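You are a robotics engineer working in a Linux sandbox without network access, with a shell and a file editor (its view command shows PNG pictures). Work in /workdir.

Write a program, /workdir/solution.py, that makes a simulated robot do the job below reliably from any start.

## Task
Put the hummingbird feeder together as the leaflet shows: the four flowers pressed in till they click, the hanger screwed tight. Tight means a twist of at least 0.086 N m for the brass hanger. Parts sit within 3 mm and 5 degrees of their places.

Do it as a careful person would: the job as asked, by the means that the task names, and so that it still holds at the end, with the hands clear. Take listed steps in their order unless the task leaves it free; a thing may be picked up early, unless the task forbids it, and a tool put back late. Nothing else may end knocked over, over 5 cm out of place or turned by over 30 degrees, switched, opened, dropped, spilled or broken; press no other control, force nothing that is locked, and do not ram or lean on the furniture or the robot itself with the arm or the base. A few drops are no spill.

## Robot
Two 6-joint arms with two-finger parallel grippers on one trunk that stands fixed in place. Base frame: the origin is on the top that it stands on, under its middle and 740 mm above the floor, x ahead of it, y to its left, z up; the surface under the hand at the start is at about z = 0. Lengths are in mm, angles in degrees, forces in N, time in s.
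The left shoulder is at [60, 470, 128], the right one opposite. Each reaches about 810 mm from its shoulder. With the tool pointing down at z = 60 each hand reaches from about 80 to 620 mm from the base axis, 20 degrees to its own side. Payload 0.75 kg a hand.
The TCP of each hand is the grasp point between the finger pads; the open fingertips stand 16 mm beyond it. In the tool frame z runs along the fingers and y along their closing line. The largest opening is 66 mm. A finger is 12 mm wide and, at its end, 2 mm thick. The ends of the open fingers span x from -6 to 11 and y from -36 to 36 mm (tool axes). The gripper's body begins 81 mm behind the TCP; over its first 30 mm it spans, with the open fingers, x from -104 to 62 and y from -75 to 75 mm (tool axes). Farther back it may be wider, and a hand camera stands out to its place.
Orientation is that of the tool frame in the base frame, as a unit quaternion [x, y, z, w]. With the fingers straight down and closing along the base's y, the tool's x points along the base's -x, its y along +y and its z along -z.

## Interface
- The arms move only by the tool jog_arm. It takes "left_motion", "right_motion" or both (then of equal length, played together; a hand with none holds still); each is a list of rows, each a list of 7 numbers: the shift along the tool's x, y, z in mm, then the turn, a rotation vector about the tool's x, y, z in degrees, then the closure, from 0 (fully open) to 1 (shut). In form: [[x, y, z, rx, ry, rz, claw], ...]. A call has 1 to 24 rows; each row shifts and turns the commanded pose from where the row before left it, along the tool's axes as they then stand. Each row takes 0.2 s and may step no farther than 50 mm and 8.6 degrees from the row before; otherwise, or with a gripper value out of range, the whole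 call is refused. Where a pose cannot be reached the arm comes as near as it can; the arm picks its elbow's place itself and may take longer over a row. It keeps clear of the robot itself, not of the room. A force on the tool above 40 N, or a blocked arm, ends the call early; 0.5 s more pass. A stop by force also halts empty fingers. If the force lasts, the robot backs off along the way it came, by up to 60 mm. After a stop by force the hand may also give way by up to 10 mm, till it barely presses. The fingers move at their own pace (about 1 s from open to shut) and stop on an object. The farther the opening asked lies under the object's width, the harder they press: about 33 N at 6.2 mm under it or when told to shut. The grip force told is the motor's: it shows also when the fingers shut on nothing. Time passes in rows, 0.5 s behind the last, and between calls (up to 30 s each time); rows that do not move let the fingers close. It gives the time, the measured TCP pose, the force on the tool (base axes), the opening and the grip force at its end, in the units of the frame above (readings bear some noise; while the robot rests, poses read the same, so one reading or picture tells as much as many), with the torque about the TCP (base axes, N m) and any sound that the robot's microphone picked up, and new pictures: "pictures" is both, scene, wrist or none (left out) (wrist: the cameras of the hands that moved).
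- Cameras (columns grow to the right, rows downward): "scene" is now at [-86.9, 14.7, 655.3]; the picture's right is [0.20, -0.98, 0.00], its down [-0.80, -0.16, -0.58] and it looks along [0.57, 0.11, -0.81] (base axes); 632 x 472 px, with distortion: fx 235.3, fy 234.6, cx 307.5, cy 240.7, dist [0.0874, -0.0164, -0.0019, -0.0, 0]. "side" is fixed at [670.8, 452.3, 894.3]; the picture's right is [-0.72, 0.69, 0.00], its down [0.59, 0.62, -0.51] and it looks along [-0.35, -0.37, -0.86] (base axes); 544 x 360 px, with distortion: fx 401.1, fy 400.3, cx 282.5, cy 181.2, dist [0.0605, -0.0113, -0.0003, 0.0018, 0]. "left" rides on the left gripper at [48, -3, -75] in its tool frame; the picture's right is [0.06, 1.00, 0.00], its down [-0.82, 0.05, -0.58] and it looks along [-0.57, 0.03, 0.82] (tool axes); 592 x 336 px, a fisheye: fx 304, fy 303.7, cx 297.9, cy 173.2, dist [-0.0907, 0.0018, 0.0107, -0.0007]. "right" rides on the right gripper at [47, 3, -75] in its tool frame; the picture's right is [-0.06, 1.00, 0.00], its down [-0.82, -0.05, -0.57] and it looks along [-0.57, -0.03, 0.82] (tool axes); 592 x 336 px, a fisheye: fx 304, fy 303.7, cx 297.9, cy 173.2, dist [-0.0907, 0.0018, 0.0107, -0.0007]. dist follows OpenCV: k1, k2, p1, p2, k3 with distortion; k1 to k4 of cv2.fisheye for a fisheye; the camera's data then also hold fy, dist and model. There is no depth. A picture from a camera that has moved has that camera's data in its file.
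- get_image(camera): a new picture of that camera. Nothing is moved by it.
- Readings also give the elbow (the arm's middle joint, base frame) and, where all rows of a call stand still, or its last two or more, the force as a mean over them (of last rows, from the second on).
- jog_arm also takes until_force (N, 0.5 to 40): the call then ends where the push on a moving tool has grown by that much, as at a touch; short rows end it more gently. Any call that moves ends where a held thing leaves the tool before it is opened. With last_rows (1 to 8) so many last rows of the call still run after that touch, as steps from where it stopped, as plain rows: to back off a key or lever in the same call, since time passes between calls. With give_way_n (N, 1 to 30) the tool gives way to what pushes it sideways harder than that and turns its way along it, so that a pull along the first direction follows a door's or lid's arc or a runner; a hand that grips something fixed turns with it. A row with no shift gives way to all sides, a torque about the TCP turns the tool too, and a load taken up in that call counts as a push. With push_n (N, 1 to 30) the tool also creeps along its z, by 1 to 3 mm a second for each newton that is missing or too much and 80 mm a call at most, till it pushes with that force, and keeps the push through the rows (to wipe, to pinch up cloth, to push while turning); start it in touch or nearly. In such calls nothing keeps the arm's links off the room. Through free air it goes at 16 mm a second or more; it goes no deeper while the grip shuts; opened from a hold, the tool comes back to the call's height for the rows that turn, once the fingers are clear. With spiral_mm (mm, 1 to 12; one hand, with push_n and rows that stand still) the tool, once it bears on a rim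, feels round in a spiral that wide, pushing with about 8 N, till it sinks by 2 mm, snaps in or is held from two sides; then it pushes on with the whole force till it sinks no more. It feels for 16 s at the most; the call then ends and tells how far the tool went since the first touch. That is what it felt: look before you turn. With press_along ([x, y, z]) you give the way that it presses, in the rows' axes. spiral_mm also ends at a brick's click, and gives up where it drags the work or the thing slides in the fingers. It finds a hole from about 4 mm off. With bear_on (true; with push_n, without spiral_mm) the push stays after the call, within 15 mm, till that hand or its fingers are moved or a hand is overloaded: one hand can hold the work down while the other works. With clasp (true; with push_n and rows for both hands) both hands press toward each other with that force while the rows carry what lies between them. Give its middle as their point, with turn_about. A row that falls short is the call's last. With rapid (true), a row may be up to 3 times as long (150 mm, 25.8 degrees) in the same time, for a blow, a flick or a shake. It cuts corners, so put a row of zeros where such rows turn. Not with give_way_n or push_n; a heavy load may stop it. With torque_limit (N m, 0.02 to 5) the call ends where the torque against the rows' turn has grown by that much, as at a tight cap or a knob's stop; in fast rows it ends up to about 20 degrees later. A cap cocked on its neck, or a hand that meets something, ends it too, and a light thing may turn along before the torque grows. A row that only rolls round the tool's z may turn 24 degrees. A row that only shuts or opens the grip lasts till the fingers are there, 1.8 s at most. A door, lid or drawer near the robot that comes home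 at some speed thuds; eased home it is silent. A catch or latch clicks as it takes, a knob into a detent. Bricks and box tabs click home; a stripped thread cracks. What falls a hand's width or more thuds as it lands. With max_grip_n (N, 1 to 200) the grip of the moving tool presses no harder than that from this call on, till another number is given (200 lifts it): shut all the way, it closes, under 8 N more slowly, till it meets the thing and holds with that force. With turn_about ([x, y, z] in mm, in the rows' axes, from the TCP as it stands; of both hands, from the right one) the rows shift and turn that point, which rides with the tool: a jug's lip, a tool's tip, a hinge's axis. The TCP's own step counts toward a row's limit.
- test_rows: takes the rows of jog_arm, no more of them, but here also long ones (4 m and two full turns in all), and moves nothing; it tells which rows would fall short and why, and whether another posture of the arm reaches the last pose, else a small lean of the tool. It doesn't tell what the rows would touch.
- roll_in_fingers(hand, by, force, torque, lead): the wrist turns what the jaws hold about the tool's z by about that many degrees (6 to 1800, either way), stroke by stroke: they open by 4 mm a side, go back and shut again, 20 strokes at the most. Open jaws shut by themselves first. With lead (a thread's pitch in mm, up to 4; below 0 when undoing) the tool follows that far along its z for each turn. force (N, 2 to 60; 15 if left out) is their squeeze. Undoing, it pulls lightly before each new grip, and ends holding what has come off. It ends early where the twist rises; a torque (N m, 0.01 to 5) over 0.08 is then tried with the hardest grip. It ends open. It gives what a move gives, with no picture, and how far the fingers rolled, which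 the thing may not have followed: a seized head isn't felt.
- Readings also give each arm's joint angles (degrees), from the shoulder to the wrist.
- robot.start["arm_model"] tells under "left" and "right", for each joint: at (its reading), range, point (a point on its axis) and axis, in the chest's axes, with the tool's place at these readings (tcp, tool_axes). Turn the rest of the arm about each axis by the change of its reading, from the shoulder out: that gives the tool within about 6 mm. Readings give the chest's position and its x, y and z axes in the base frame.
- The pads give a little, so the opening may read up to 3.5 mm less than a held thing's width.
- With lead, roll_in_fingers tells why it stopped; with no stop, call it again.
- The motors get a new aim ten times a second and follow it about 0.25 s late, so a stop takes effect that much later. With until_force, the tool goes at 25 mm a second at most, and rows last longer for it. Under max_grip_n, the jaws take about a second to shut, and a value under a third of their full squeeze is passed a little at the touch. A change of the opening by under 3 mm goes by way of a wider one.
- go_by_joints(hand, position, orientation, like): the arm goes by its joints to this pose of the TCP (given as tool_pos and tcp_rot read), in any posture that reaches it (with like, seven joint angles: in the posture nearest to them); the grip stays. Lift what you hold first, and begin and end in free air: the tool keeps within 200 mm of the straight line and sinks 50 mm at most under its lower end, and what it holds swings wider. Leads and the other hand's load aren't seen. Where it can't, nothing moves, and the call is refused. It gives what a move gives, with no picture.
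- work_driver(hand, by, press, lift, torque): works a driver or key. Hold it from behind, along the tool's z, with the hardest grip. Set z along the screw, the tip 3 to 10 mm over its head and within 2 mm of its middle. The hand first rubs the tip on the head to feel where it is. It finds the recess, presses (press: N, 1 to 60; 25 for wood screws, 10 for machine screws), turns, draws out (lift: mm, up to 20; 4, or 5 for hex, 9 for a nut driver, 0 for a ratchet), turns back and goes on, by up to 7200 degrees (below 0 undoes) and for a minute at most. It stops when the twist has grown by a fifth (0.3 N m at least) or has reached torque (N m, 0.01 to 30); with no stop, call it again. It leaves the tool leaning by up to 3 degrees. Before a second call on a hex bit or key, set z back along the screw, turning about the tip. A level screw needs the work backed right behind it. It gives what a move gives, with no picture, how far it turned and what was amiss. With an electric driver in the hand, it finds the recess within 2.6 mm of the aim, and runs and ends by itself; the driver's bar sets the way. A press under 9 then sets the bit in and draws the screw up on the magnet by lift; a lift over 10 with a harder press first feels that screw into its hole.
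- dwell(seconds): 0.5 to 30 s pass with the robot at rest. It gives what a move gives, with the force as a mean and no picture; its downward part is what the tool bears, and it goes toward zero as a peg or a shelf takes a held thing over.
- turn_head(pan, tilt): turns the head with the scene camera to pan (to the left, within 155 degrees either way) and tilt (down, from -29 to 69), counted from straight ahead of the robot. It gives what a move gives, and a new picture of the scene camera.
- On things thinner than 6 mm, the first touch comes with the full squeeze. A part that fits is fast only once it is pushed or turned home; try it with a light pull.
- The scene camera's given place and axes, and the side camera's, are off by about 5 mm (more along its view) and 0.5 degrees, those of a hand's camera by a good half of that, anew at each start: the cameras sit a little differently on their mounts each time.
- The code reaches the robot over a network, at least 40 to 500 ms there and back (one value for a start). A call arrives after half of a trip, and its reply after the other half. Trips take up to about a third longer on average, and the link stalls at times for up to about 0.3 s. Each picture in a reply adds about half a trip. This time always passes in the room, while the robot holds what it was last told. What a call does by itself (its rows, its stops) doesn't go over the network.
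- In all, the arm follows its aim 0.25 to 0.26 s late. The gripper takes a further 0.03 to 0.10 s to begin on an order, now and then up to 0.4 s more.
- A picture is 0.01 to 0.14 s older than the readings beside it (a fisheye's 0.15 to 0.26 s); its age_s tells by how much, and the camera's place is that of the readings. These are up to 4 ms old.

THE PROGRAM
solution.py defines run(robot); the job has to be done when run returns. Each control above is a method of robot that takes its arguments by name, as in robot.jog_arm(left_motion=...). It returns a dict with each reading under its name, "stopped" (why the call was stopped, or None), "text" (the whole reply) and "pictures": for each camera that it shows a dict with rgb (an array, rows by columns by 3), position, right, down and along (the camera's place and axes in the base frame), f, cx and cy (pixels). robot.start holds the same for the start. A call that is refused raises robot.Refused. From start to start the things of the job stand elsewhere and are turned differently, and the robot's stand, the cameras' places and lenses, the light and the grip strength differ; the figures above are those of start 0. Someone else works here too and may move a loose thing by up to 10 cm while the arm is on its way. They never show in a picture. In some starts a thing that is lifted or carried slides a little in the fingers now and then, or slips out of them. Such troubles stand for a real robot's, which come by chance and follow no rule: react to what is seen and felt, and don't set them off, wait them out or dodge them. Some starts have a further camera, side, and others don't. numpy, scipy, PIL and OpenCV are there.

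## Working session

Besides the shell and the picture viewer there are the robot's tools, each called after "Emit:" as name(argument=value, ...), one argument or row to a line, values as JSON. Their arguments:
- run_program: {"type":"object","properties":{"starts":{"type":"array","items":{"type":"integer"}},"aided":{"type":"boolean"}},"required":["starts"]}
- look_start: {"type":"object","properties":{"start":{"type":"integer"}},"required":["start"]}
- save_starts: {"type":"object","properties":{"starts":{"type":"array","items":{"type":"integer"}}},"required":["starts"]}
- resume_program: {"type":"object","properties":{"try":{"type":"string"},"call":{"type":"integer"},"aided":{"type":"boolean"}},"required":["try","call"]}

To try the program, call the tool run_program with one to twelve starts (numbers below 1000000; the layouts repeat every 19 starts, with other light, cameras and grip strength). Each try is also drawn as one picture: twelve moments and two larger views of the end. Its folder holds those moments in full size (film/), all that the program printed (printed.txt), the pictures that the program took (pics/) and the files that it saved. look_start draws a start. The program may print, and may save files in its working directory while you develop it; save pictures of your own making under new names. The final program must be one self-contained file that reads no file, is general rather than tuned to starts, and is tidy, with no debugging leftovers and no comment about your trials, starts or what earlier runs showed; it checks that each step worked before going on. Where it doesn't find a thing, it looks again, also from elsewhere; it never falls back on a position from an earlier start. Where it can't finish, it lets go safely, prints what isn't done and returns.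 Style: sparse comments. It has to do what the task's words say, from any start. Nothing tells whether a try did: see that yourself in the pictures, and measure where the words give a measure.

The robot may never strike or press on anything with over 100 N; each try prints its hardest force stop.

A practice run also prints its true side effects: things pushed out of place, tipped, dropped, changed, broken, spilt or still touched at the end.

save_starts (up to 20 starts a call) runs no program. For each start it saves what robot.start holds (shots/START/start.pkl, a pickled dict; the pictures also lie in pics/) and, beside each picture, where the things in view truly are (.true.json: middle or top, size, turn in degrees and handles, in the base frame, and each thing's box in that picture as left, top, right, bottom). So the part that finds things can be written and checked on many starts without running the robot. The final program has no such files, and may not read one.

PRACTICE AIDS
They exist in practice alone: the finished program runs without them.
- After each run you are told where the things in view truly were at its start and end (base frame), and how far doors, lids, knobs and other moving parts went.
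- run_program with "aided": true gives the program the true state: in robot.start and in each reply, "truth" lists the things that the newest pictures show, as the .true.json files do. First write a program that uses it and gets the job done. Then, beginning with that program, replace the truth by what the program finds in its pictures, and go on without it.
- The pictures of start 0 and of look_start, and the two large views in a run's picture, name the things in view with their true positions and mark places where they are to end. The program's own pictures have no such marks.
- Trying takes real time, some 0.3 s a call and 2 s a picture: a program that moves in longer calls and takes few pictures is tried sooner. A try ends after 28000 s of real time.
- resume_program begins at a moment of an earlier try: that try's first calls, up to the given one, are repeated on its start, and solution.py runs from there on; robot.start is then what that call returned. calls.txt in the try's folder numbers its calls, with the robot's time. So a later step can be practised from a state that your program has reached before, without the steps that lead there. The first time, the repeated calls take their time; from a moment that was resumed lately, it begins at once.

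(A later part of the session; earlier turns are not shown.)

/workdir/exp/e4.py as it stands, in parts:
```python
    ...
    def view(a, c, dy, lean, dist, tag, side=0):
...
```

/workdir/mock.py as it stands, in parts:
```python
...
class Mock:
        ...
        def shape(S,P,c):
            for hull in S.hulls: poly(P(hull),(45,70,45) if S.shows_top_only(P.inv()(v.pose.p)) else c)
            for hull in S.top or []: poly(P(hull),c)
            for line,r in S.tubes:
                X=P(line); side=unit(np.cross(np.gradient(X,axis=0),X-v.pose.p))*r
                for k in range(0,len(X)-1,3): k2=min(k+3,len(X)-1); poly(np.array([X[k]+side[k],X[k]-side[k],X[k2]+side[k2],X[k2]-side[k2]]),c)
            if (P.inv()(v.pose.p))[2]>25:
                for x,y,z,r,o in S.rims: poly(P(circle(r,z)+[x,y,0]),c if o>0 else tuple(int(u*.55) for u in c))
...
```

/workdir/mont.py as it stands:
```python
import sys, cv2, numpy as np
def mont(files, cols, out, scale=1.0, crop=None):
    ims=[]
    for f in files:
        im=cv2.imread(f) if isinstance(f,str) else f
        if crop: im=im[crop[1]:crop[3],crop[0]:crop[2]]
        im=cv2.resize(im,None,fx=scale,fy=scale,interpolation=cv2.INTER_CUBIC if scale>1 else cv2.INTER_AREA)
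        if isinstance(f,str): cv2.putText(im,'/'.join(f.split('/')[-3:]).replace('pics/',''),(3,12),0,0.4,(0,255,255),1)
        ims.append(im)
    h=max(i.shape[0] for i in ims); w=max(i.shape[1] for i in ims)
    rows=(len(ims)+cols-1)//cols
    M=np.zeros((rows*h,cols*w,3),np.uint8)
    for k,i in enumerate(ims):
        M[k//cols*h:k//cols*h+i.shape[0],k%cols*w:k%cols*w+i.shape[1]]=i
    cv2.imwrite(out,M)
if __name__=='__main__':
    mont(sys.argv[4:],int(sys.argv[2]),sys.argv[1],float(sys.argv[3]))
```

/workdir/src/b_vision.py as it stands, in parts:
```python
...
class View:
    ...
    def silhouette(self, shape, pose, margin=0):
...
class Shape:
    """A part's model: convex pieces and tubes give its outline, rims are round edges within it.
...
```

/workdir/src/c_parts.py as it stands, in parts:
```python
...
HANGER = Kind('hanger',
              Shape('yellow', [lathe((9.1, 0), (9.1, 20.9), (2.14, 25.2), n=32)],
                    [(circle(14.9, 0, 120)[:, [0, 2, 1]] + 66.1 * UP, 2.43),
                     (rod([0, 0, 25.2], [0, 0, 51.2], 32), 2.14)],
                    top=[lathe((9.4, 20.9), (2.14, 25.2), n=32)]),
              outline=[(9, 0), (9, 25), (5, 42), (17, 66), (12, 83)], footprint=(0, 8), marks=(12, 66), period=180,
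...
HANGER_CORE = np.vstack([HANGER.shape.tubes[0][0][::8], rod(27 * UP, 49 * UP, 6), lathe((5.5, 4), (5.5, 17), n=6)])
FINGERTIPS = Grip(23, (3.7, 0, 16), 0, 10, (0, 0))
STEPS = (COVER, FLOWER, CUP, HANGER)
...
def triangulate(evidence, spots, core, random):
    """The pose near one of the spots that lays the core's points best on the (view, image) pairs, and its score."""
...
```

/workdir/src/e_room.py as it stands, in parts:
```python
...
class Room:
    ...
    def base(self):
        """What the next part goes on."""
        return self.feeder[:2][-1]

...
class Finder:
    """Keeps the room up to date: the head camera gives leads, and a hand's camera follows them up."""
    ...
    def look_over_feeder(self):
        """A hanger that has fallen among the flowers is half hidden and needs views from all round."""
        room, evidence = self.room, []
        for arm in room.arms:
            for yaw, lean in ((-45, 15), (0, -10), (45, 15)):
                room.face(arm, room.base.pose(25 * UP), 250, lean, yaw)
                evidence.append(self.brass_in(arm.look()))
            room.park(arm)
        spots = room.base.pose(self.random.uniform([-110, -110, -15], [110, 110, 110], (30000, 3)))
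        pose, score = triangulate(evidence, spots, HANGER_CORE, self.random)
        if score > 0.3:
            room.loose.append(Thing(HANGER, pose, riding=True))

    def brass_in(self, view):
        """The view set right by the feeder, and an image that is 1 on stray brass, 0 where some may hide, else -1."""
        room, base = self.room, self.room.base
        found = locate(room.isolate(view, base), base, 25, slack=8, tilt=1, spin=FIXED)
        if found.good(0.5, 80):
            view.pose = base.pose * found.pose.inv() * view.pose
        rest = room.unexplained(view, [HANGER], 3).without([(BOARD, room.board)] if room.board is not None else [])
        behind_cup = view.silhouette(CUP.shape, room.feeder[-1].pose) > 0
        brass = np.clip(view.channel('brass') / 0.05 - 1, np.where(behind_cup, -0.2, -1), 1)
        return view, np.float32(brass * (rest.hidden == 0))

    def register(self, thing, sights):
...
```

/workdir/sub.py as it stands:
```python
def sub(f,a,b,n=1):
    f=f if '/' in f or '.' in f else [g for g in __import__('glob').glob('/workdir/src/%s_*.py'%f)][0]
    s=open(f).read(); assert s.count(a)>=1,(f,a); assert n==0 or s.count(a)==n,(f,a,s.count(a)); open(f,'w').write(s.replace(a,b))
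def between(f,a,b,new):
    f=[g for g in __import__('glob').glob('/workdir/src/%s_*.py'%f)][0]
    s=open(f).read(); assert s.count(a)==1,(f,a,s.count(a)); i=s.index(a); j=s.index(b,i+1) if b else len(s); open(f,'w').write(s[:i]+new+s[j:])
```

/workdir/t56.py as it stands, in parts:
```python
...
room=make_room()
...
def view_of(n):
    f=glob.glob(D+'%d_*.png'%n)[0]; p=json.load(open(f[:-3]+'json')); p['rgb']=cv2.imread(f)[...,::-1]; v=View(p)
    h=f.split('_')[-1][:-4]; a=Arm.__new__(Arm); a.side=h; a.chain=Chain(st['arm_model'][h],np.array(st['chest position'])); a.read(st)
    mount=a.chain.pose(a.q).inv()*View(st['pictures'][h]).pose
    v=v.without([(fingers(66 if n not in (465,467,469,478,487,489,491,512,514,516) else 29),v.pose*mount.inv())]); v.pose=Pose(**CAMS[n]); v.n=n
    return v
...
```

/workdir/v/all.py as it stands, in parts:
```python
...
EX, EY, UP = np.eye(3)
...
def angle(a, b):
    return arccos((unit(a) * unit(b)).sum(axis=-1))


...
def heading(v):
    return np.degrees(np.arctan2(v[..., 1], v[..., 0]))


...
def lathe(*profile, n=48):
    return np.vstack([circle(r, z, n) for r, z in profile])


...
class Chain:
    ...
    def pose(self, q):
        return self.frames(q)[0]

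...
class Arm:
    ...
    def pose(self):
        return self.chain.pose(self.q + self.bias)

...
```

```bash
cd /workdir && cat src/d_arm.py; sed -n 290,345p runs/024_start3103/calls.txt | cut -c1-200; wc -l runs/024_start3103/calls.txt; grep -n turn_head runs/024_start3103/calls.txt | cut -c1-120
```

```text
# ---------------------------------------------------------------- arms

# By joint, in degrees: how far friction lets it trail its aim, how far it sags at full stretch, how far it may misread.
BAND = np.array([0.25, 0.14, 0.19, 0.05, 0.05, 0.23])
SAG = np.array([0.0, 1.55, 0.7, 0.3, 0.27, 0.0])
BIAS_SPREAD = np.array([1.2, 0.8, 0.8, 3.0, 2.0, 2.5])
STIFFNESS = np.array([43, 265, 227, 10.4, 37, 10.4]) * 1e3 * np.radians(1) ** 2
OPENING = 66.0
SIGHT = unit([-0.42, 0, 0.89])

# One finger in the tool frame, with y counted from its pad: the corners of its tip, then those of its root.
FINGER = np.array([[-1.2, 0, 16], [8.7, 0, 16], [8.7, 1.83, 16], [-1.2, 1.83, 16],
                   [-28.85, 7.7, -60], [17, 7.7, -40], [19.75, 26.65, -40], [-28.85, 26.65, -60]])
KNUCKLE = lathe((10.6, 4), (10.6, 29), n=24)[:, [0, 2, 1]] + [14, 0, -46]


def hand_turn(yaw, lean=0.0):
    """Fingers down with the camera facing the way of yaw; lean swings the tips that way too."""
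    return turn(UP, yaw) @ turn(EY, 180 - lean)


def both_fingers(points, width):
    return [(points + width / 2 * EY) * [1, side, 1] for side in (1, -1)]


def fingers(width):
    return Shape('dark', both_fingers(FINGER, width) + both_fingers(KNUCKLE, width))


def balls(points, radius):
    points = np.reshape(points, (-1, 3))
    return np.c_[points, np.full(len(points), radius)]


def hand_balls(*widths):
    """Balls (x, y, z, radius) that outline the hand at these openings."""
    edges = FINGER[:4] + np.reshape([0, 0.08, 0.17, 0.3, 0.5, 0.75, 1], (-1, 1, 1)) * (FINGER[4:] - FINGER[:4])
    body = [balls(lattice(np.linspace(-104, 62, 8), np.linspace(-75, 75, 7), -81), 10), balls([48, 0, -75], 27),
            balls(lattice(np.linspace(-104, 62, 4), np.linspace(-75, 75, 4), -125), 14), balls([0, 0, -190], 55)]
    return np.vstack(body + [balls(both_fingers(edges, width), 0) for width in widths]
                     + [balls(both_fingers(KNUCKLE.mean(axis=0), width), 16) for width in widths])


class Chain:
    """Nominal kinematics of one arm, with all joints at zero when it points straight up."""

    def __init__(self, model, chest):
        points = np.array(model['point']) + chest
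        self.shoulder = points[1]
        upper, fore = points[3] - points[1], points[5] - points[3]
        self.bend = angle(upper, UP) * np.sign(upper[:2] @ (upper + fore)[:2]) - model['at'][1]
        self.upper, self.fore, self.hand = norm(upper), norm(fore), norm(np.array(model['tcp']) + chest - points[5])
        self.low, self.high = np.delete(model['range'], 2, axis=0).T
        self.low[2] = self.bend + 3

    def frames(self, q):
        q = np.moveaxis(q, -1, 0)
        R1 = turn(UP, q[0])
        R3 = R1 @ turn(EY, q[1] + q[2])
        R5 = R3 @ turn(UP, q[3]) @ turn(EY, q[4])
        elbow = self.shoulder + self.upper * (R1 @ turn(EY, q[1] + self.bend))[..., 2]
        wrist = elbow + self.fore * R3[..., 2]
        axes = [UP, R1[..., 1], R1[..., 1], R3[..., 2], R5[..., 1], R5[..., 2]]
        points = [self.shoulder, self.shoulder, elbow, wrist, wrist, wrist]
        return Pose(wrist + self.hand * R5[..., 2], R5 @ turn(UP, q[5])), axes, points

    def pose(self, q):
        return self.frames(q)[0]

    def jacobian(self, q, point):
        _, axes, points = self.frames(q)
        return np.radians(np.c_[np.cross(axes, point - np.array(points)), axes].T)

    def sag(self, q):
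        pose, axes, points = self.frames(q)
        links = (points[1], points[2], 0.8, 2), (points[2], points[3], 0.9, 4), (points[3], pose.p, 0.9, 6)
        load = sum(mass * np.cross(axes, (root + end) / 2 - np.array(points))[:, 2] * (np.arange(6) < joints)
                   for root, end, mass, joints in links)
        return SAG * load / [1, 1160, 495, 90, 90, 1]

    def band(self, q):
        return BAND + 0.5 * abs(self.sag(q))

    def joints(self, pose, roll_near=0.0):
        """Joint angles for the pose; out of reach, those that point the stretched arm at it."""
        wrist = pose.p - self.hand * pose.axis - self.shoulder
        a, b, d = self.upper, self.fore, norm(wrist)
        swivel = heading(wrist)
        lift = angle(wrist, UP) - arccos((a * a + d * d - b * b) / (2 * a * d)) - self.bend
        elbow = arccos((d * d - a * a - b * b) / (2 * a * b)) + self.bend
        W = transpose(turn(UP, swivel) @ turn(EY, lift + elbow)) @ pose.R
        roll = roll_near + wrap(180 - heading(W[..., 2, :]) - roll_near)
        return np.stack([swivel, lift, elbow, heading(W[..., 2]), angle(W[..., 2], UP), roll], axis=-1)

    def allows(self, q, margin=0):
        return ((q > self.low + margin) & (q < self.high - margin)).all(axis=-1)

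    def strain(self, pose):
        """A cost that grows toward the arm's limits and is infinite beyond."""
        q = self.joints(pose)
        cost = ((q[..., 3] / 60) ** 2 + (q[..., 5] / 100) ** 2 + (excess(45, q[..., 4]) / 12) ** 2
                + (excess(self.bend + 45, q[..., 2]) / 10) ** 2)
        return np.where(self.allows(q, np.array([20, 4, 21, 55, 7, 15])) & (q[..., 4] > 15), cost, np.inf)

    def within_reach(self, pose):
        wrist = pose.p - self.hand * pose.axis - self.shoulder
        reach = np.sqrt(excess((self.upper + self.fore - 6) ** 2, wrist[..., 2] ** 2))
        return pose.shifted(-unit(wrist * LEVEL) * excess(norm(wrist * LEVEL), reach)[..., None])


class Arm:
    """One arm. q is what its joints read, aim what they were told, and bias how far they truly lie from q."""

    def __init__(self, robot, side, both):
        self.robot, self.side, self.both = robot, side, both
        self.chain = Chain(robot.start['arm_model'][side], np.array(robot.start['chest position']))
        self.home = Pose(self.chain.shoulder + [240, 0, 100], hand_turn(0))
        self.bias, self.trim, self.play = np.zeros((3, 6))
        self.opening, self.clicks = OPENING, 0
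        self.held = self.grip = self.in_hand = None
        self.read(robot.start)
        self.aim, self.in_step = self.q + self.chain.sag(self.q), False
        self.told_mount = self.mount = self.chain.pose(self.q).inv() * View(robot.start['pictures'][side]).pose

    def read(self, reply):
        tool = Pose(reply[self.side + '_tool_pos'], Rotation.from_quat(reply[self.side + '_tcp_rot']).as_matrix())
        self.q = self.chain.joints(tool)
        self.width = reply[self.side + '_grip_width']
        self.twist = -tool.axis @ reply[self.side + '_torque']

    def take(self, reply):
        heard = str(reply.get('heard'))
        self.clicks += heard.count('snap') - heard.count('pop')
        for arm in self.both:
            arm.read(reply)

    @property
    def pose(self):
        return self.chain.pose(self.q + self.bias)

    @property
    def holding(self):
        return self.opening == 0 and self.width > max(2, self.grip.width - 12)

    def balls(self):
        """The outline of the hand and what it holds, in the tool frame."""
        load = [balls(self.in_hand(lathe(*self.held.kind.outline, n=16)), 0)] if self.held else []
        return np.vstack([hand_balls(max(self.width, self.opening))] + load)

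    def rows_to(self, aim):
        rolls = np.array_equal(aim[:5], self.aim[:5])
        for n in range(1, 200):
            poses = self.chain.pose(np.linspace(self.aim, aim, n + 1))
            steps = poses[:-1].inv() * poses[1:]
            turns = np.degrees(log(steps.R))
            if norm(steps.p).max() < 42 and norm(turns).max() < (20 if rolls else 8):
                return np.c_[steps.p, turns].round(4).tolist()

    def send(self, aims, wait=2):
        """Runs the command through these joint angles, then lets some rows pass."""
        rows = []
        for aim in aims:
            rows += self.rows_to(aim)
            self.play, self.aim = self.within_band(self.play + aim - self.aim, aim), aim
        rows = [row + [1 - self.opening / OPENING] for row in rows + [[0] * 6] * wait]
        for first in range(0, len(rows), 24):
            reply = self.robot.jog_arm(**{self.side + '_motion': rows[first:first + 24]})
            self.take(reply)
            if reply['stopped'] or 'out of reach' in reply['text']:
                self.aim = self.q + self.chain.sag(self.q) * ('now the measured one' not in reply['text'])
                self.in_step = False
                raise Setback(f"the {self.side} arm stopped: {reply['stopped'] or 'out of reach'}")

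    def within_band(self, play, q):
        return np.clip(play, -self.chain.band(q), self.chain.band(q))

    def resting_aim(self, q):
        return q + self.trim + self.chain.sag(q)

    def follow(self, path, wait=2, learn=True):
        """Leads the joints along the path, ahead of their friction and sag."""
        aims, play, last = [], self.play, self.q
        for q in path - self.bias:
            moved = abs(q - last) > 0.04
            play, last = np.where(moved, self.chain.band(q) * np.sign(q - last), play), np.where(moved, q, last)
            aims.append(self.resting_aim(q) + play)
        self.send(aims, wait)
        if learn:
            self.trim = self.trim + 0.5 * np.clip(path[-1] - self.bias - self.q, -0.8, 0.8)

    def line(self, pose, step=10, wait=2, learn=True):
        error = self.pose.error_to(pose)
        n = int(max(norm(error[:3]) / step, np.degrees(norm(error[3:])) / 5)) + 1
        path = self.chain.joints(self.pose.moved(np.linspace(0, error, n + 1)[1:]), self.q[5])
        if not self.chain.allows(path - self.bias).all() or abs(path[-1, 3] - self.q[3]) > 120:
            raise Setback(f'the {self.side} arm cannot reach')
        self.follow(path, wait, learn)

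    def settle(self, pose, within):
        for leniency in (1, 1, 1.4, 1.8, 2.2, 2.6):
            error = self.pose.error_to(pose)
            if norm(error[:3]) < within * leniency and np.degrees(norm(error[3:])) < 2 * leniency:
                break
            self.line(pose)

    def turn_joints(self, change, rows=1):
        """Turns only these joints, so that the others stay stuck where they are."""
        slack = (self.chain.band(self.aim) * np.sign(change) - self.play) * (change != 0)
        self.send(np.linspace(self.aim + slack, self.aim + slack + change, rows + 1)[1:])

    def nudge(self, point, shift):
        """Shifts a point that rides with the hand sideways by the two light wrist joints, which stick least."""
        goal, local = point + shift, self.pose.inv()(point)
        for _ in range(3):
            point = self.pose(local)
            if norm((goal - point)[:2]) < 0.3:
                break
            J = self.chain.jacobian(self.q + self.bias, point)[:2, 3:5]
            self.turn_joints(np.r_[0, 0, 0, np.linalg.solve(J.T @ J + 0.1 * np.eye(2), J.T @ (goal - point)[:2]), 0])

    def dip_per_degree(self, point):
        return self.chain.jacobian(self.q + self.bias, point)[:3, 1]

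    def dip(self, point, depth):
        self.turn_joints(np.r_[0, -depth / self.dip_per_degree(point)[2], 0, 0, 0, 0], rows=4)

    def pushing_aim(self, q, force):
        """The aim that makes the hand at q press straight down with that force."""
        return self.resting_aim(q) - force * self.chain.jacobian(q, self.chain.pose(q).p)[2] / STIFFNESS

    def press(self, force):
        self.send(np.linspace(self.aim, self.pushing_aim(self.q, force), 4)[1:], wait=1)

    def open(self, width):
        self.opening = width
        self.send([], wait=1)

    def go_home_by_joints(self):
        """Also makes the command known again after a stop."""
        aim = self.chain.joints(self.home)
        self.take(self.robot.go_by_joints(hand=self.side, position=self.home.p.tolist(),
                                          orientation=Rotation.from_matrix(self.home.R).as_quat().tolist(),
                                          like=np.insert(aim, 2, 0).tolist()))
        self.aim, self.trim, self.in_step = aim, np.zeros(6), True
        self.play = self.within_band(aim - self.resting_aim(self.q), aim)

    def look(self):
        view = View(self.robot.get_image(camera=self.side)['pictures'][self.side])
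        view.q, view.pose = self.q, self.pose * self.mount
        return view.without([(fingers(self.width), self.pose)])

    def find_fingers(self):
        """Sets the camera's place on the hand by where it sees the open fingers."""
        view = View(self.robot.get_image(camera=self.side)['pictures'][self.side])
        view.pose = self.told_mount
        view.hidden[:] = 255
        view.hidden[:215, 90:-90] = view.hidden[:300, 200:-200] = 0
        found = fit(view, fingers(self.width), Pose(), reach=24, slack=3, tilt=0.3, spin=0.3)
        if found.good():
            self.mount = found.pose.inv() * self.told_mount


class Calibration:
    """Learns both arms' joint biases from their views of big parts that stand on the table."""

    def __init__(self, arms):
        self.arms, self.places, self.sights = arms, [], []
        for arm in arms:
            arm.bias = np.zeros(6)

    def add(self, thing, sights):
        """Takes (arm, view, fit) triples of one moment; False if they contradict the earlier ones and are left out."""
        seen, kept = sights[0][2].pose, len(self.sights)
        if thing.place is None or norm((seen.p - thing.pose.p)[:2]) > 25:
            thing.place = len(self.places)
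            self.places.append(np.array([*seen.p[:2], seen.yaw]))
        middle = Pose(thing.shape.middle)
        for arm, view, found in sights:
            weight = np.linalg.inv(found.spread(view) + np.diag(np.square([0.5] * 3 + [0.003] * 3)))
            in_hand = arm.mount * view.pose.inv() * found.pose * middle
            self.sights.append((arm, view.q, in_hand, middle, weight, thing.place))
        agreed = self.solve() < 250
        if not agreed:
            del self.sights[kept:]
            self.solve()
        for arm, view, _ in sights:
            view.pose = arm.chain.pose(view.q + arm.bias) * arm.mount
        return agreed

    def pose(self, place):
        return upright([*self.places[place][:2], 0], self.places[place][2])

    def solve(self):
        """Gives the worst view's squared misfit."""
        n = 12 + 3 * len(self.places)
        for _ in range(5):
            H, g, worst = np.diag(np.r_[np.tile(BIAS_SPREAD, 2) ** -2.0, np.full(n - 12, 1e-6)]), np.zeros(n), 0
            g[:12] = -H[:12, :12] @ np.concatenate([arm.bias for arm in self.arms])
            for arm, q, in_hand, middle, weight, place in self.sights:
                seen = arm.chain.pose(q + arm.bias) * in_hand
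                error = seen.error_to(self.pose(place) * middle)
                J = np.zeros((6, n))
                first = 6 * self.arms.index(arm)
                J[:, first:first + 6] = arm.chain.jacobian(q + arm.bias, seen.p)
                J[[0, 1, 5], 12 + 3 * place + np.arange(3)] = -1, -1, -np.radians(1)
                misfit = error @ weight @ error
                weighted = J.T @ weight / np.sqrt(1 + misfit / 20)
                H, g, worst = H + weighted @ J, g + weighted @ error, max(worst, misfit)
            step = np.linalg.solve(H, g)
            for k, arm in enumerate(self.arms):
                arm.bias = arm.bias + step[6 * k:6 * k + 6]
            self.places = [place + move for place, move in zip(self.places, step[12:].reshape(-1, 3))]
        return worst
290 474.3 s jog_arm
291 476.1 s jog_arm
292 476.4 s get_image
293 480.3 s jog_arm
294 481.9 s jog_arm
295 483.4 s jog_arm
296 485.9 s jog_arm
297 490.6 s jog_arm
298 491.6 s go_by_joints
299 492.8 s turn_head
300 497.2 s jog_arm
301 497.5 s get_image
302 504.3 s jog_arm
303 505.6 s turn_head
304 509.6 s jog_arm
305 509.9 s get_image
306 516.6 s jog_arm
307 516.9 s get_image
308 526.8 s jog_arm
309 527.1 s get_image
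310 534.8 s jog_arm
311 535.1 s get_image
312 548.5 s jog_arm
313 548.8 s get_image
314 552.1 s jog_arm
315 552.4 s get_image
316 555.1 s jog_arm
317 555.4 s get_image
318 562.6 s jog_arm
319 562.9 s get_image
320 569.9 s jog_arm
321 570.1 s get_image
322 572.4 s jog_arm
323 572.7 s get_image
324 575.7 s jog_arm
325 576.0 s get_image
326 579.2 s jog_arm
327 579.4 s get_image
328 588.2 s jog_arm
329 588.5 s get_image
330 596.3 s jog_arm
331 596.6 s get_image
332 600.0 s jog_arm
333 600.2 s get_image
334 602.8 s jog_arm
335 603.0 s get_image
336 605.5 s jog_arm
337 605.8 s get_image
338 610.3 s jog_arm
339 610.6 s get_image
340 614.4 s jog_arm
341 614.6 s get_image
342 619.5 s jog_arm
343 619.8 s get_image
344 624.2 s jog_arm
345 624.5 s get_image
596 runs/024_start3103/calls.txt
7:7 11.0 s turn_head
24:24 42.3 s turn_head
54:54 97.3 s turn_head
88:88 151.5 s turn_head
117:117 199.1 s turn_head
125:125 215.2 s turn_head
159:159 278.3 s turn_head
195:195 333.9 s turn_head
243:243 403.7 s turn_head
283:283 464.7 s turn_head
299:299 492.8 s turn_head
303:303 505.6 s turn_head
362:362 656.1 s turn_head
417:417 775.4 s turn_head
429:429 814.4 s turn_head
438:438 841.2 s turn_head
455:455 875.3 s turn_head
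463:463 895.3 s turn_head
482:482 940.0 s turn_head
489:489 973.4 s turn_head
544:544 1119.7 s turn_head
```

```bash
cd /workdir && cat > t59.py <<'EOF'
from t56 import *
fi=Finder.__new__(Finder); fi.room=room; fi.random=np.random.default_rng(0)
for ns in ((338,405,346,463),(342,407,346),(509,512),(528,530,535,537,592),(528,537,592,530)):
    t0=time.time(); ev_=[fi.brass_in(view_of(n)) for n in ns]; t1=time.time()
    for seed in range(3):
        t2=time.time()
        spots = room.base.pose(fi.random.uniform([-110, -110, -15], [110, 110, 110], (30000, 3)))
        P,s=triangulate(ev_,spots,HANGER_CORE,fi.random)
        print(ns,'%.1fs %.1fs'%(t1-t0,time.time()-t2),'mid',P(HANGER.shape.middle).round(1),'tilt %.0f head %.0f ring %.0f score %.2f'%(P.tilt,heading(P.axis),angle(P.R[:,1],UP),s),flush=True)
EOF
python3 t59.py; ls shots/3103; ls old/keep/024_start3103; cat lg.py; cat show.py
```

```text
(338, 405, 346, 463) 0.5s 1.7s mid [229.4  89.1 156. ] tilt 102 head 68 ring 16 score 0.93
(338, 405, 346, 463) 0.5s 1.4s mid [230.4  94.6 155.6] tilt 101 head 66 ring 11 score 0.93
(338, 405, 346, 463) 0.5s 1.5s mid [236.8  88.7 157.3] tilt 80 head -103 ring 165 score 0.91
(342, 407, 346) 0.3s 1.2s mid [248.4  51.2 154.2] tilt 89 head -97 ring 62 score 0.99
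(342, 407, 346) 0.3s 1.1s mid [249.6  44.2 154. ] tilt 82 head -103 ring 112 score 0.99
(342, 407, 346) 0.3s 1.2s mid [253.   60.4 152.8] tilt 87 head -97 ring 73 score 0.98
(509, 512) 0.3s 0.9s mid [237.8 -11.6  63.4] tilt 52 head 121 ring 138 score 0.88
(509, 512) 0.3s 1.0s mid [237.7 -11.5  63.4] tilt 52 head 121 ring 138 score 0.89
(509, 512) 0.3s 0.9s mid [237.8 -11.3  63.1] tilt 51 head 121 ring 138 score 0.89
(528, 530, 535, 537, 592) 0.7s 2.0s mid [228.4  74.4 166.5] tilt 93 head 99 ring 174 score 0.72
(528, 530, 535, 537, 592) 0.7s 1.9s mid [232.7  71.3 165.2] tilt 97 head 93 ring 8 score 0.72
(528, 530, 535, 537, 592) 0.7s 1.7s mid [234.5  70.6 164.1] tilt 98 head 94 ring 168 score 0.72
(528, 537, 592, 530) 0.5s 1.4s mid [340.5 -32.4 173. ] tilt 80 head -101 ring 146 score 0.74
(528, 537, 592, 530) 0.5s 1.5s mid [331.3 -37.  167.7] tilt 95 head 72 ring 159 score 0.74
(528, 537, 592, 530) 0.5s 1.5s mid [339.4 -32.4 171.7] tilt 83 head -99 ring 164 score 0.74
pics
start.pkl
calls.txt
film
film.png
pics
printed.txt
solution.py
import pickle, cv2, numpy as np, sys
from mont import mont
def load(run):
    D=pickle.load(open('runs/%s/log.pkl'%run,'rb'))
    return D
def img(p): return cv2.imdecode(p['pic']['jpg'],1)
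def pic(p): return dict(p['pic'],rgb=img(p)[...,::-1])
if __name__=='__main__':
    # lg.py cols scale run:i,j run:k ...   (suffix r = rotate 180)
    ims=[]
    for a in sys.argv[3:]:
        run,ids=a.split(':'); D=load(run)
        for i in ids.split(','):
            im=img(D['pics'][int(i.rstrip('r'))])
            if im.shape[0]==336: im=im[:,46:-46]
            im=np.uint8(255*(im/255.)**.8)
            if i.endswith('r'): im=im[::-1,::-1]
            im=np.ascontiguousarray(im); cv2.putText(im,run+':'+i,(3,12),0,.4,(0,255,255),1); ims.append(im)
    mont(ims,int(sys.argv[1]),'v/a.png',float(sys.argv[2]))
# dev: show.py <dir> <pic numbers or a-b> : logged pictures with their fits
from dev import *
d=sys.argv[1]; L=pickle.load(open(d+'/log.pkl','rb')); ims=[]; zoom='z' in sys.argv
for a in sys.argv[2:]:
    if a=='z': continue
    for n in (range(int(a.split('-')[0]),int(a.split('-')[1])+1) if '-' in a else [int(a)]):
        e=L['pics'][n]; v=View(pic(e)); im=np.uint8(255*(v.rgb[...,::-1]/255)**.8); im=cv2.resize(im,None,fx=2,fy=2,interpolation=cv2.INTER_CUBIC)
        for name,P,V,share,count in e['fits']:
            v.pose=Pose(**V); P=Pose(**P); S=KINDS[name].shape
            if zoom: z=draw(v,S,P,330); cv2.putText(z,'%d %s %.2f/%d'%(n,name,share,count),(3,14),0,.5,(255,255,255),1); ims.append(z); continue
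            X,D,off=match_edges(v,S,P,2)
            for p,o in zip(v.project(P(X)),off): cv2.circle(im,tuple(np.int32((p*2+.5)*16)),18,(0,255,0) if abs(o)<1 else (255,0,255),-1,cv2.LINE_AA,4)
        if not zoom:
            im=cv2.resize(im,(660,int(660*im.shape[0]/im.shape[1])),interpolation=cv2.INTER_AREA); cv2.putText(im,'%d %s'%(n,e['h']),(3,16),0,.6,(255,255,255),2); ims.append(im)
H=max(i.shape[0] for i in ims); ims=[np.pad(i,((0,H-i.shape[0]),(0,0),(0,0))) for i in ims]; c=min(len(ims),6 if zoom else 3 if len(ims)>4 else 2); ims+=[ims[0]*0]*(-len(ims)%c)
cv2.imwrite('v/s.png',np.vstack([np.hstack(ims[i:i+c]) for i in range(0,len(ims),c)]))
```

```bash
cd /workdir && cat > t60.py <<'EOF'
from t56 import *
fi=Finder.__new__(Finder); fi.room=room; fi.random=np.random.default_rng(0)
ims=[]
for n in (338,405,346,528,530,537):
    v,E=fi.brass_in(view_of(n))
    ims+= [np.uint8(255*(v.rgb[...,::-1]/255)**.8), cv2.cvtColor(np.uint8(127+127*E),cv2.COLOR_GRAY2BGR)]
mont(ims,4,'v/s.png',.75)
EOF
python3 t60.py
```

```text
(no output)
```

View /workdir/v/s.png

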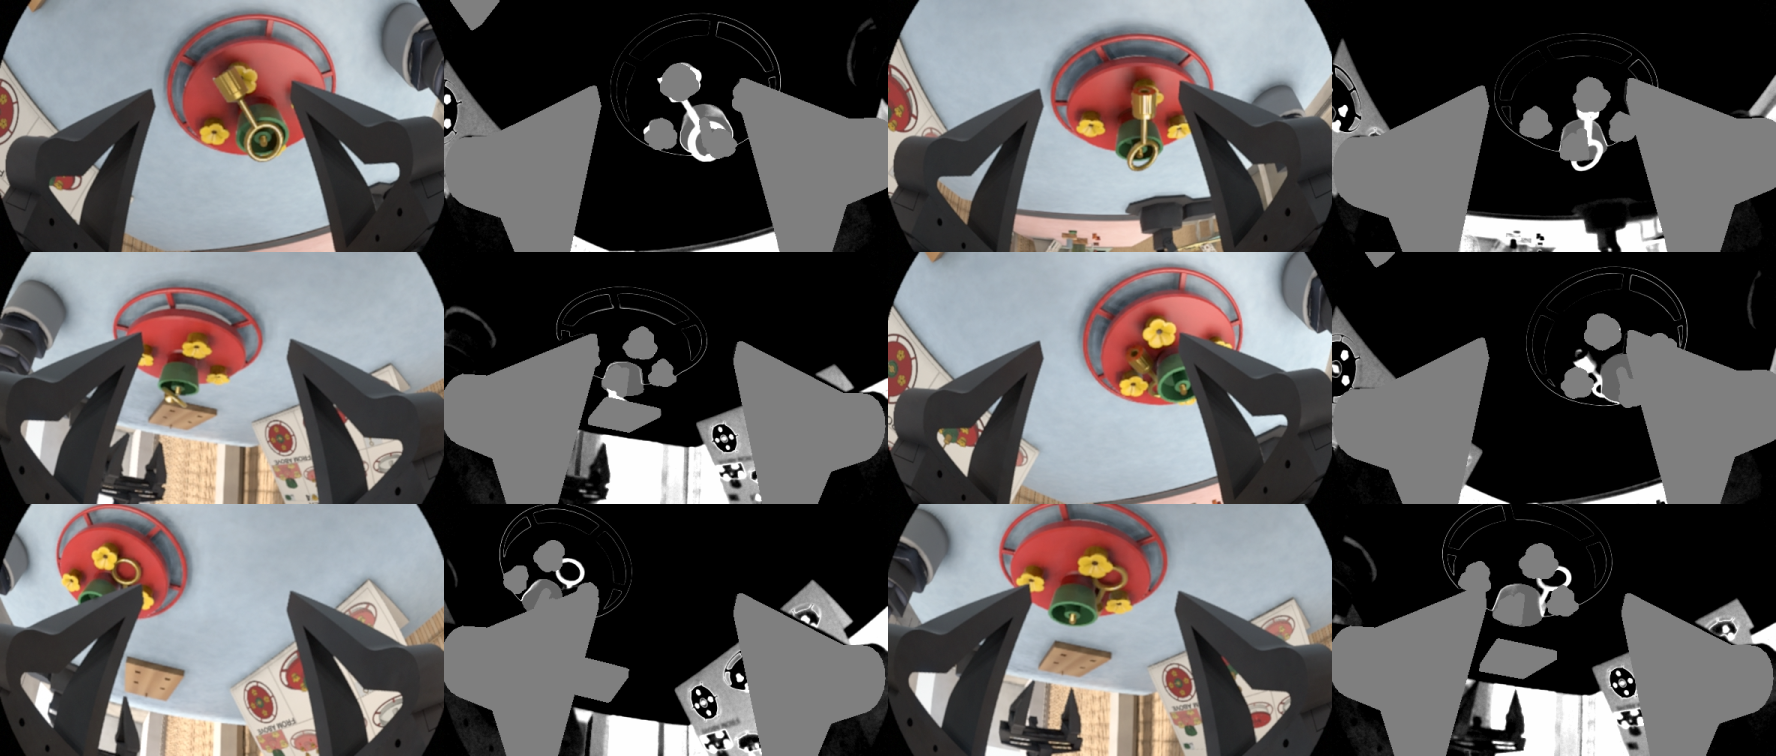

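```bash
cd /workdir && cat > /tmp/e.py <<'EOF'
from sub import *
sub('c', "FINGERTIPS = ", "AROUND_FEEDER = Shape('red', [lathe((125, 0), (125, 35), (45, 95))])\nFINGERTIPS = ")
sub('e', """        return view, np.float32(brass * (rest.hidden == 0))
""", """        return view, np.float32(np.where(view.silhouette(AROUND_FEEDER, room.feeder[0].pose), brass * (rest.hidden == 0), -1))
""")
sub('e', "spots = room.base.pose(self.random.uniform([-110, -110, -15], [110, 110, 110], (30000, 3)))", "spots = room.feeder[0].pose(self.random.uniform([-110, -110, 0], [110, 110, 90], (30000, 3)))")
sub('t59.py', "room.base.pose(fi.random.uniform([-110, -110, -15], [110, 110, 110], (30000, 3)))", "room.feeder[0].pose(fi.random.uniform([-110, -110, 0], [110, 110, 90], (30000, 3)))")
EOF
PYTHONPATH=. python3 /tmp/e.py && python3 t59.py
```

```text
(338, 405, 346, 463) 0.5s 1.6s mid [223.7 -11.6  71.2] tilt 68 head 97 ring 148 score 0.55
(338, 405, 346, 463) 0.5s 1.6s mid [223.8 -11.9  71.1] tilt 68 head 96 ring 148 score 0.55
(338, 405, 346, 463) 0.5s 1.5s mid [223.7 -11.7  71.1] tilt 68 head 97 ring 147 score 0.55
(342, 407, 346) 0.3s 1.1s mid [227.1 -12.   73.2] tilt 72 head 103 ring 31 score 0.62
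(342, 407, 346) 0.3s 1.2s mid [226.6 -11.7  73.3] tilt 73 head 102 ring 149 score 0.62
(342, 407, 346) 0.3s 1.0s mid [226.7 -12.1  73.4] tilt 73 head 103 ring 31 score 0.62
(509, 512) 0.2s 0.8s mid [237.8 -11.3  63.2] tilt 51 head 121 ring 138 score 0.88
(509, 512) 0.2s 0.8s mid [237.7 -11.3  63.3] tilt 51 head 122 ring 138 score 0.89
(509, 512) 0.2s 0.9s mid [237.6 -11.5  63.3] tilt 52 head 121 ring 138 score 0.89
(528, 530, 535, 537, 592) 0.6s 2.0s mid [249.1  20.3  40.6] tilt 96 head 97 ring 172 score 0.43
(528, 530, 535, 537, 592) 0.6s 1.9s mid [249.2  20.4  40.6] tilt 97 head 97 ring 172 score 0.43
(528, 530, 535, 537, 592) 0.6s 1.9s mid [249.   20.6  40.6] tilt 96 head 97 ring 172 score 0.43
(528, 537, 592, 530) 0.5s 1.6s mid [248.8  20.7  41.7] tilt 99 head 97 ring 9 score 0.42
(528, 537, 592, 530) 0.5s 1.5s mid [248.9  20.5  41.9] tilt 100 head 97 ring 10 score 0.42
(528, 537, 592, 530) 0.5s 1.5s mid [248.8  20.9  41.8] tilt 99 head 97 ring 10 score 0.42
```

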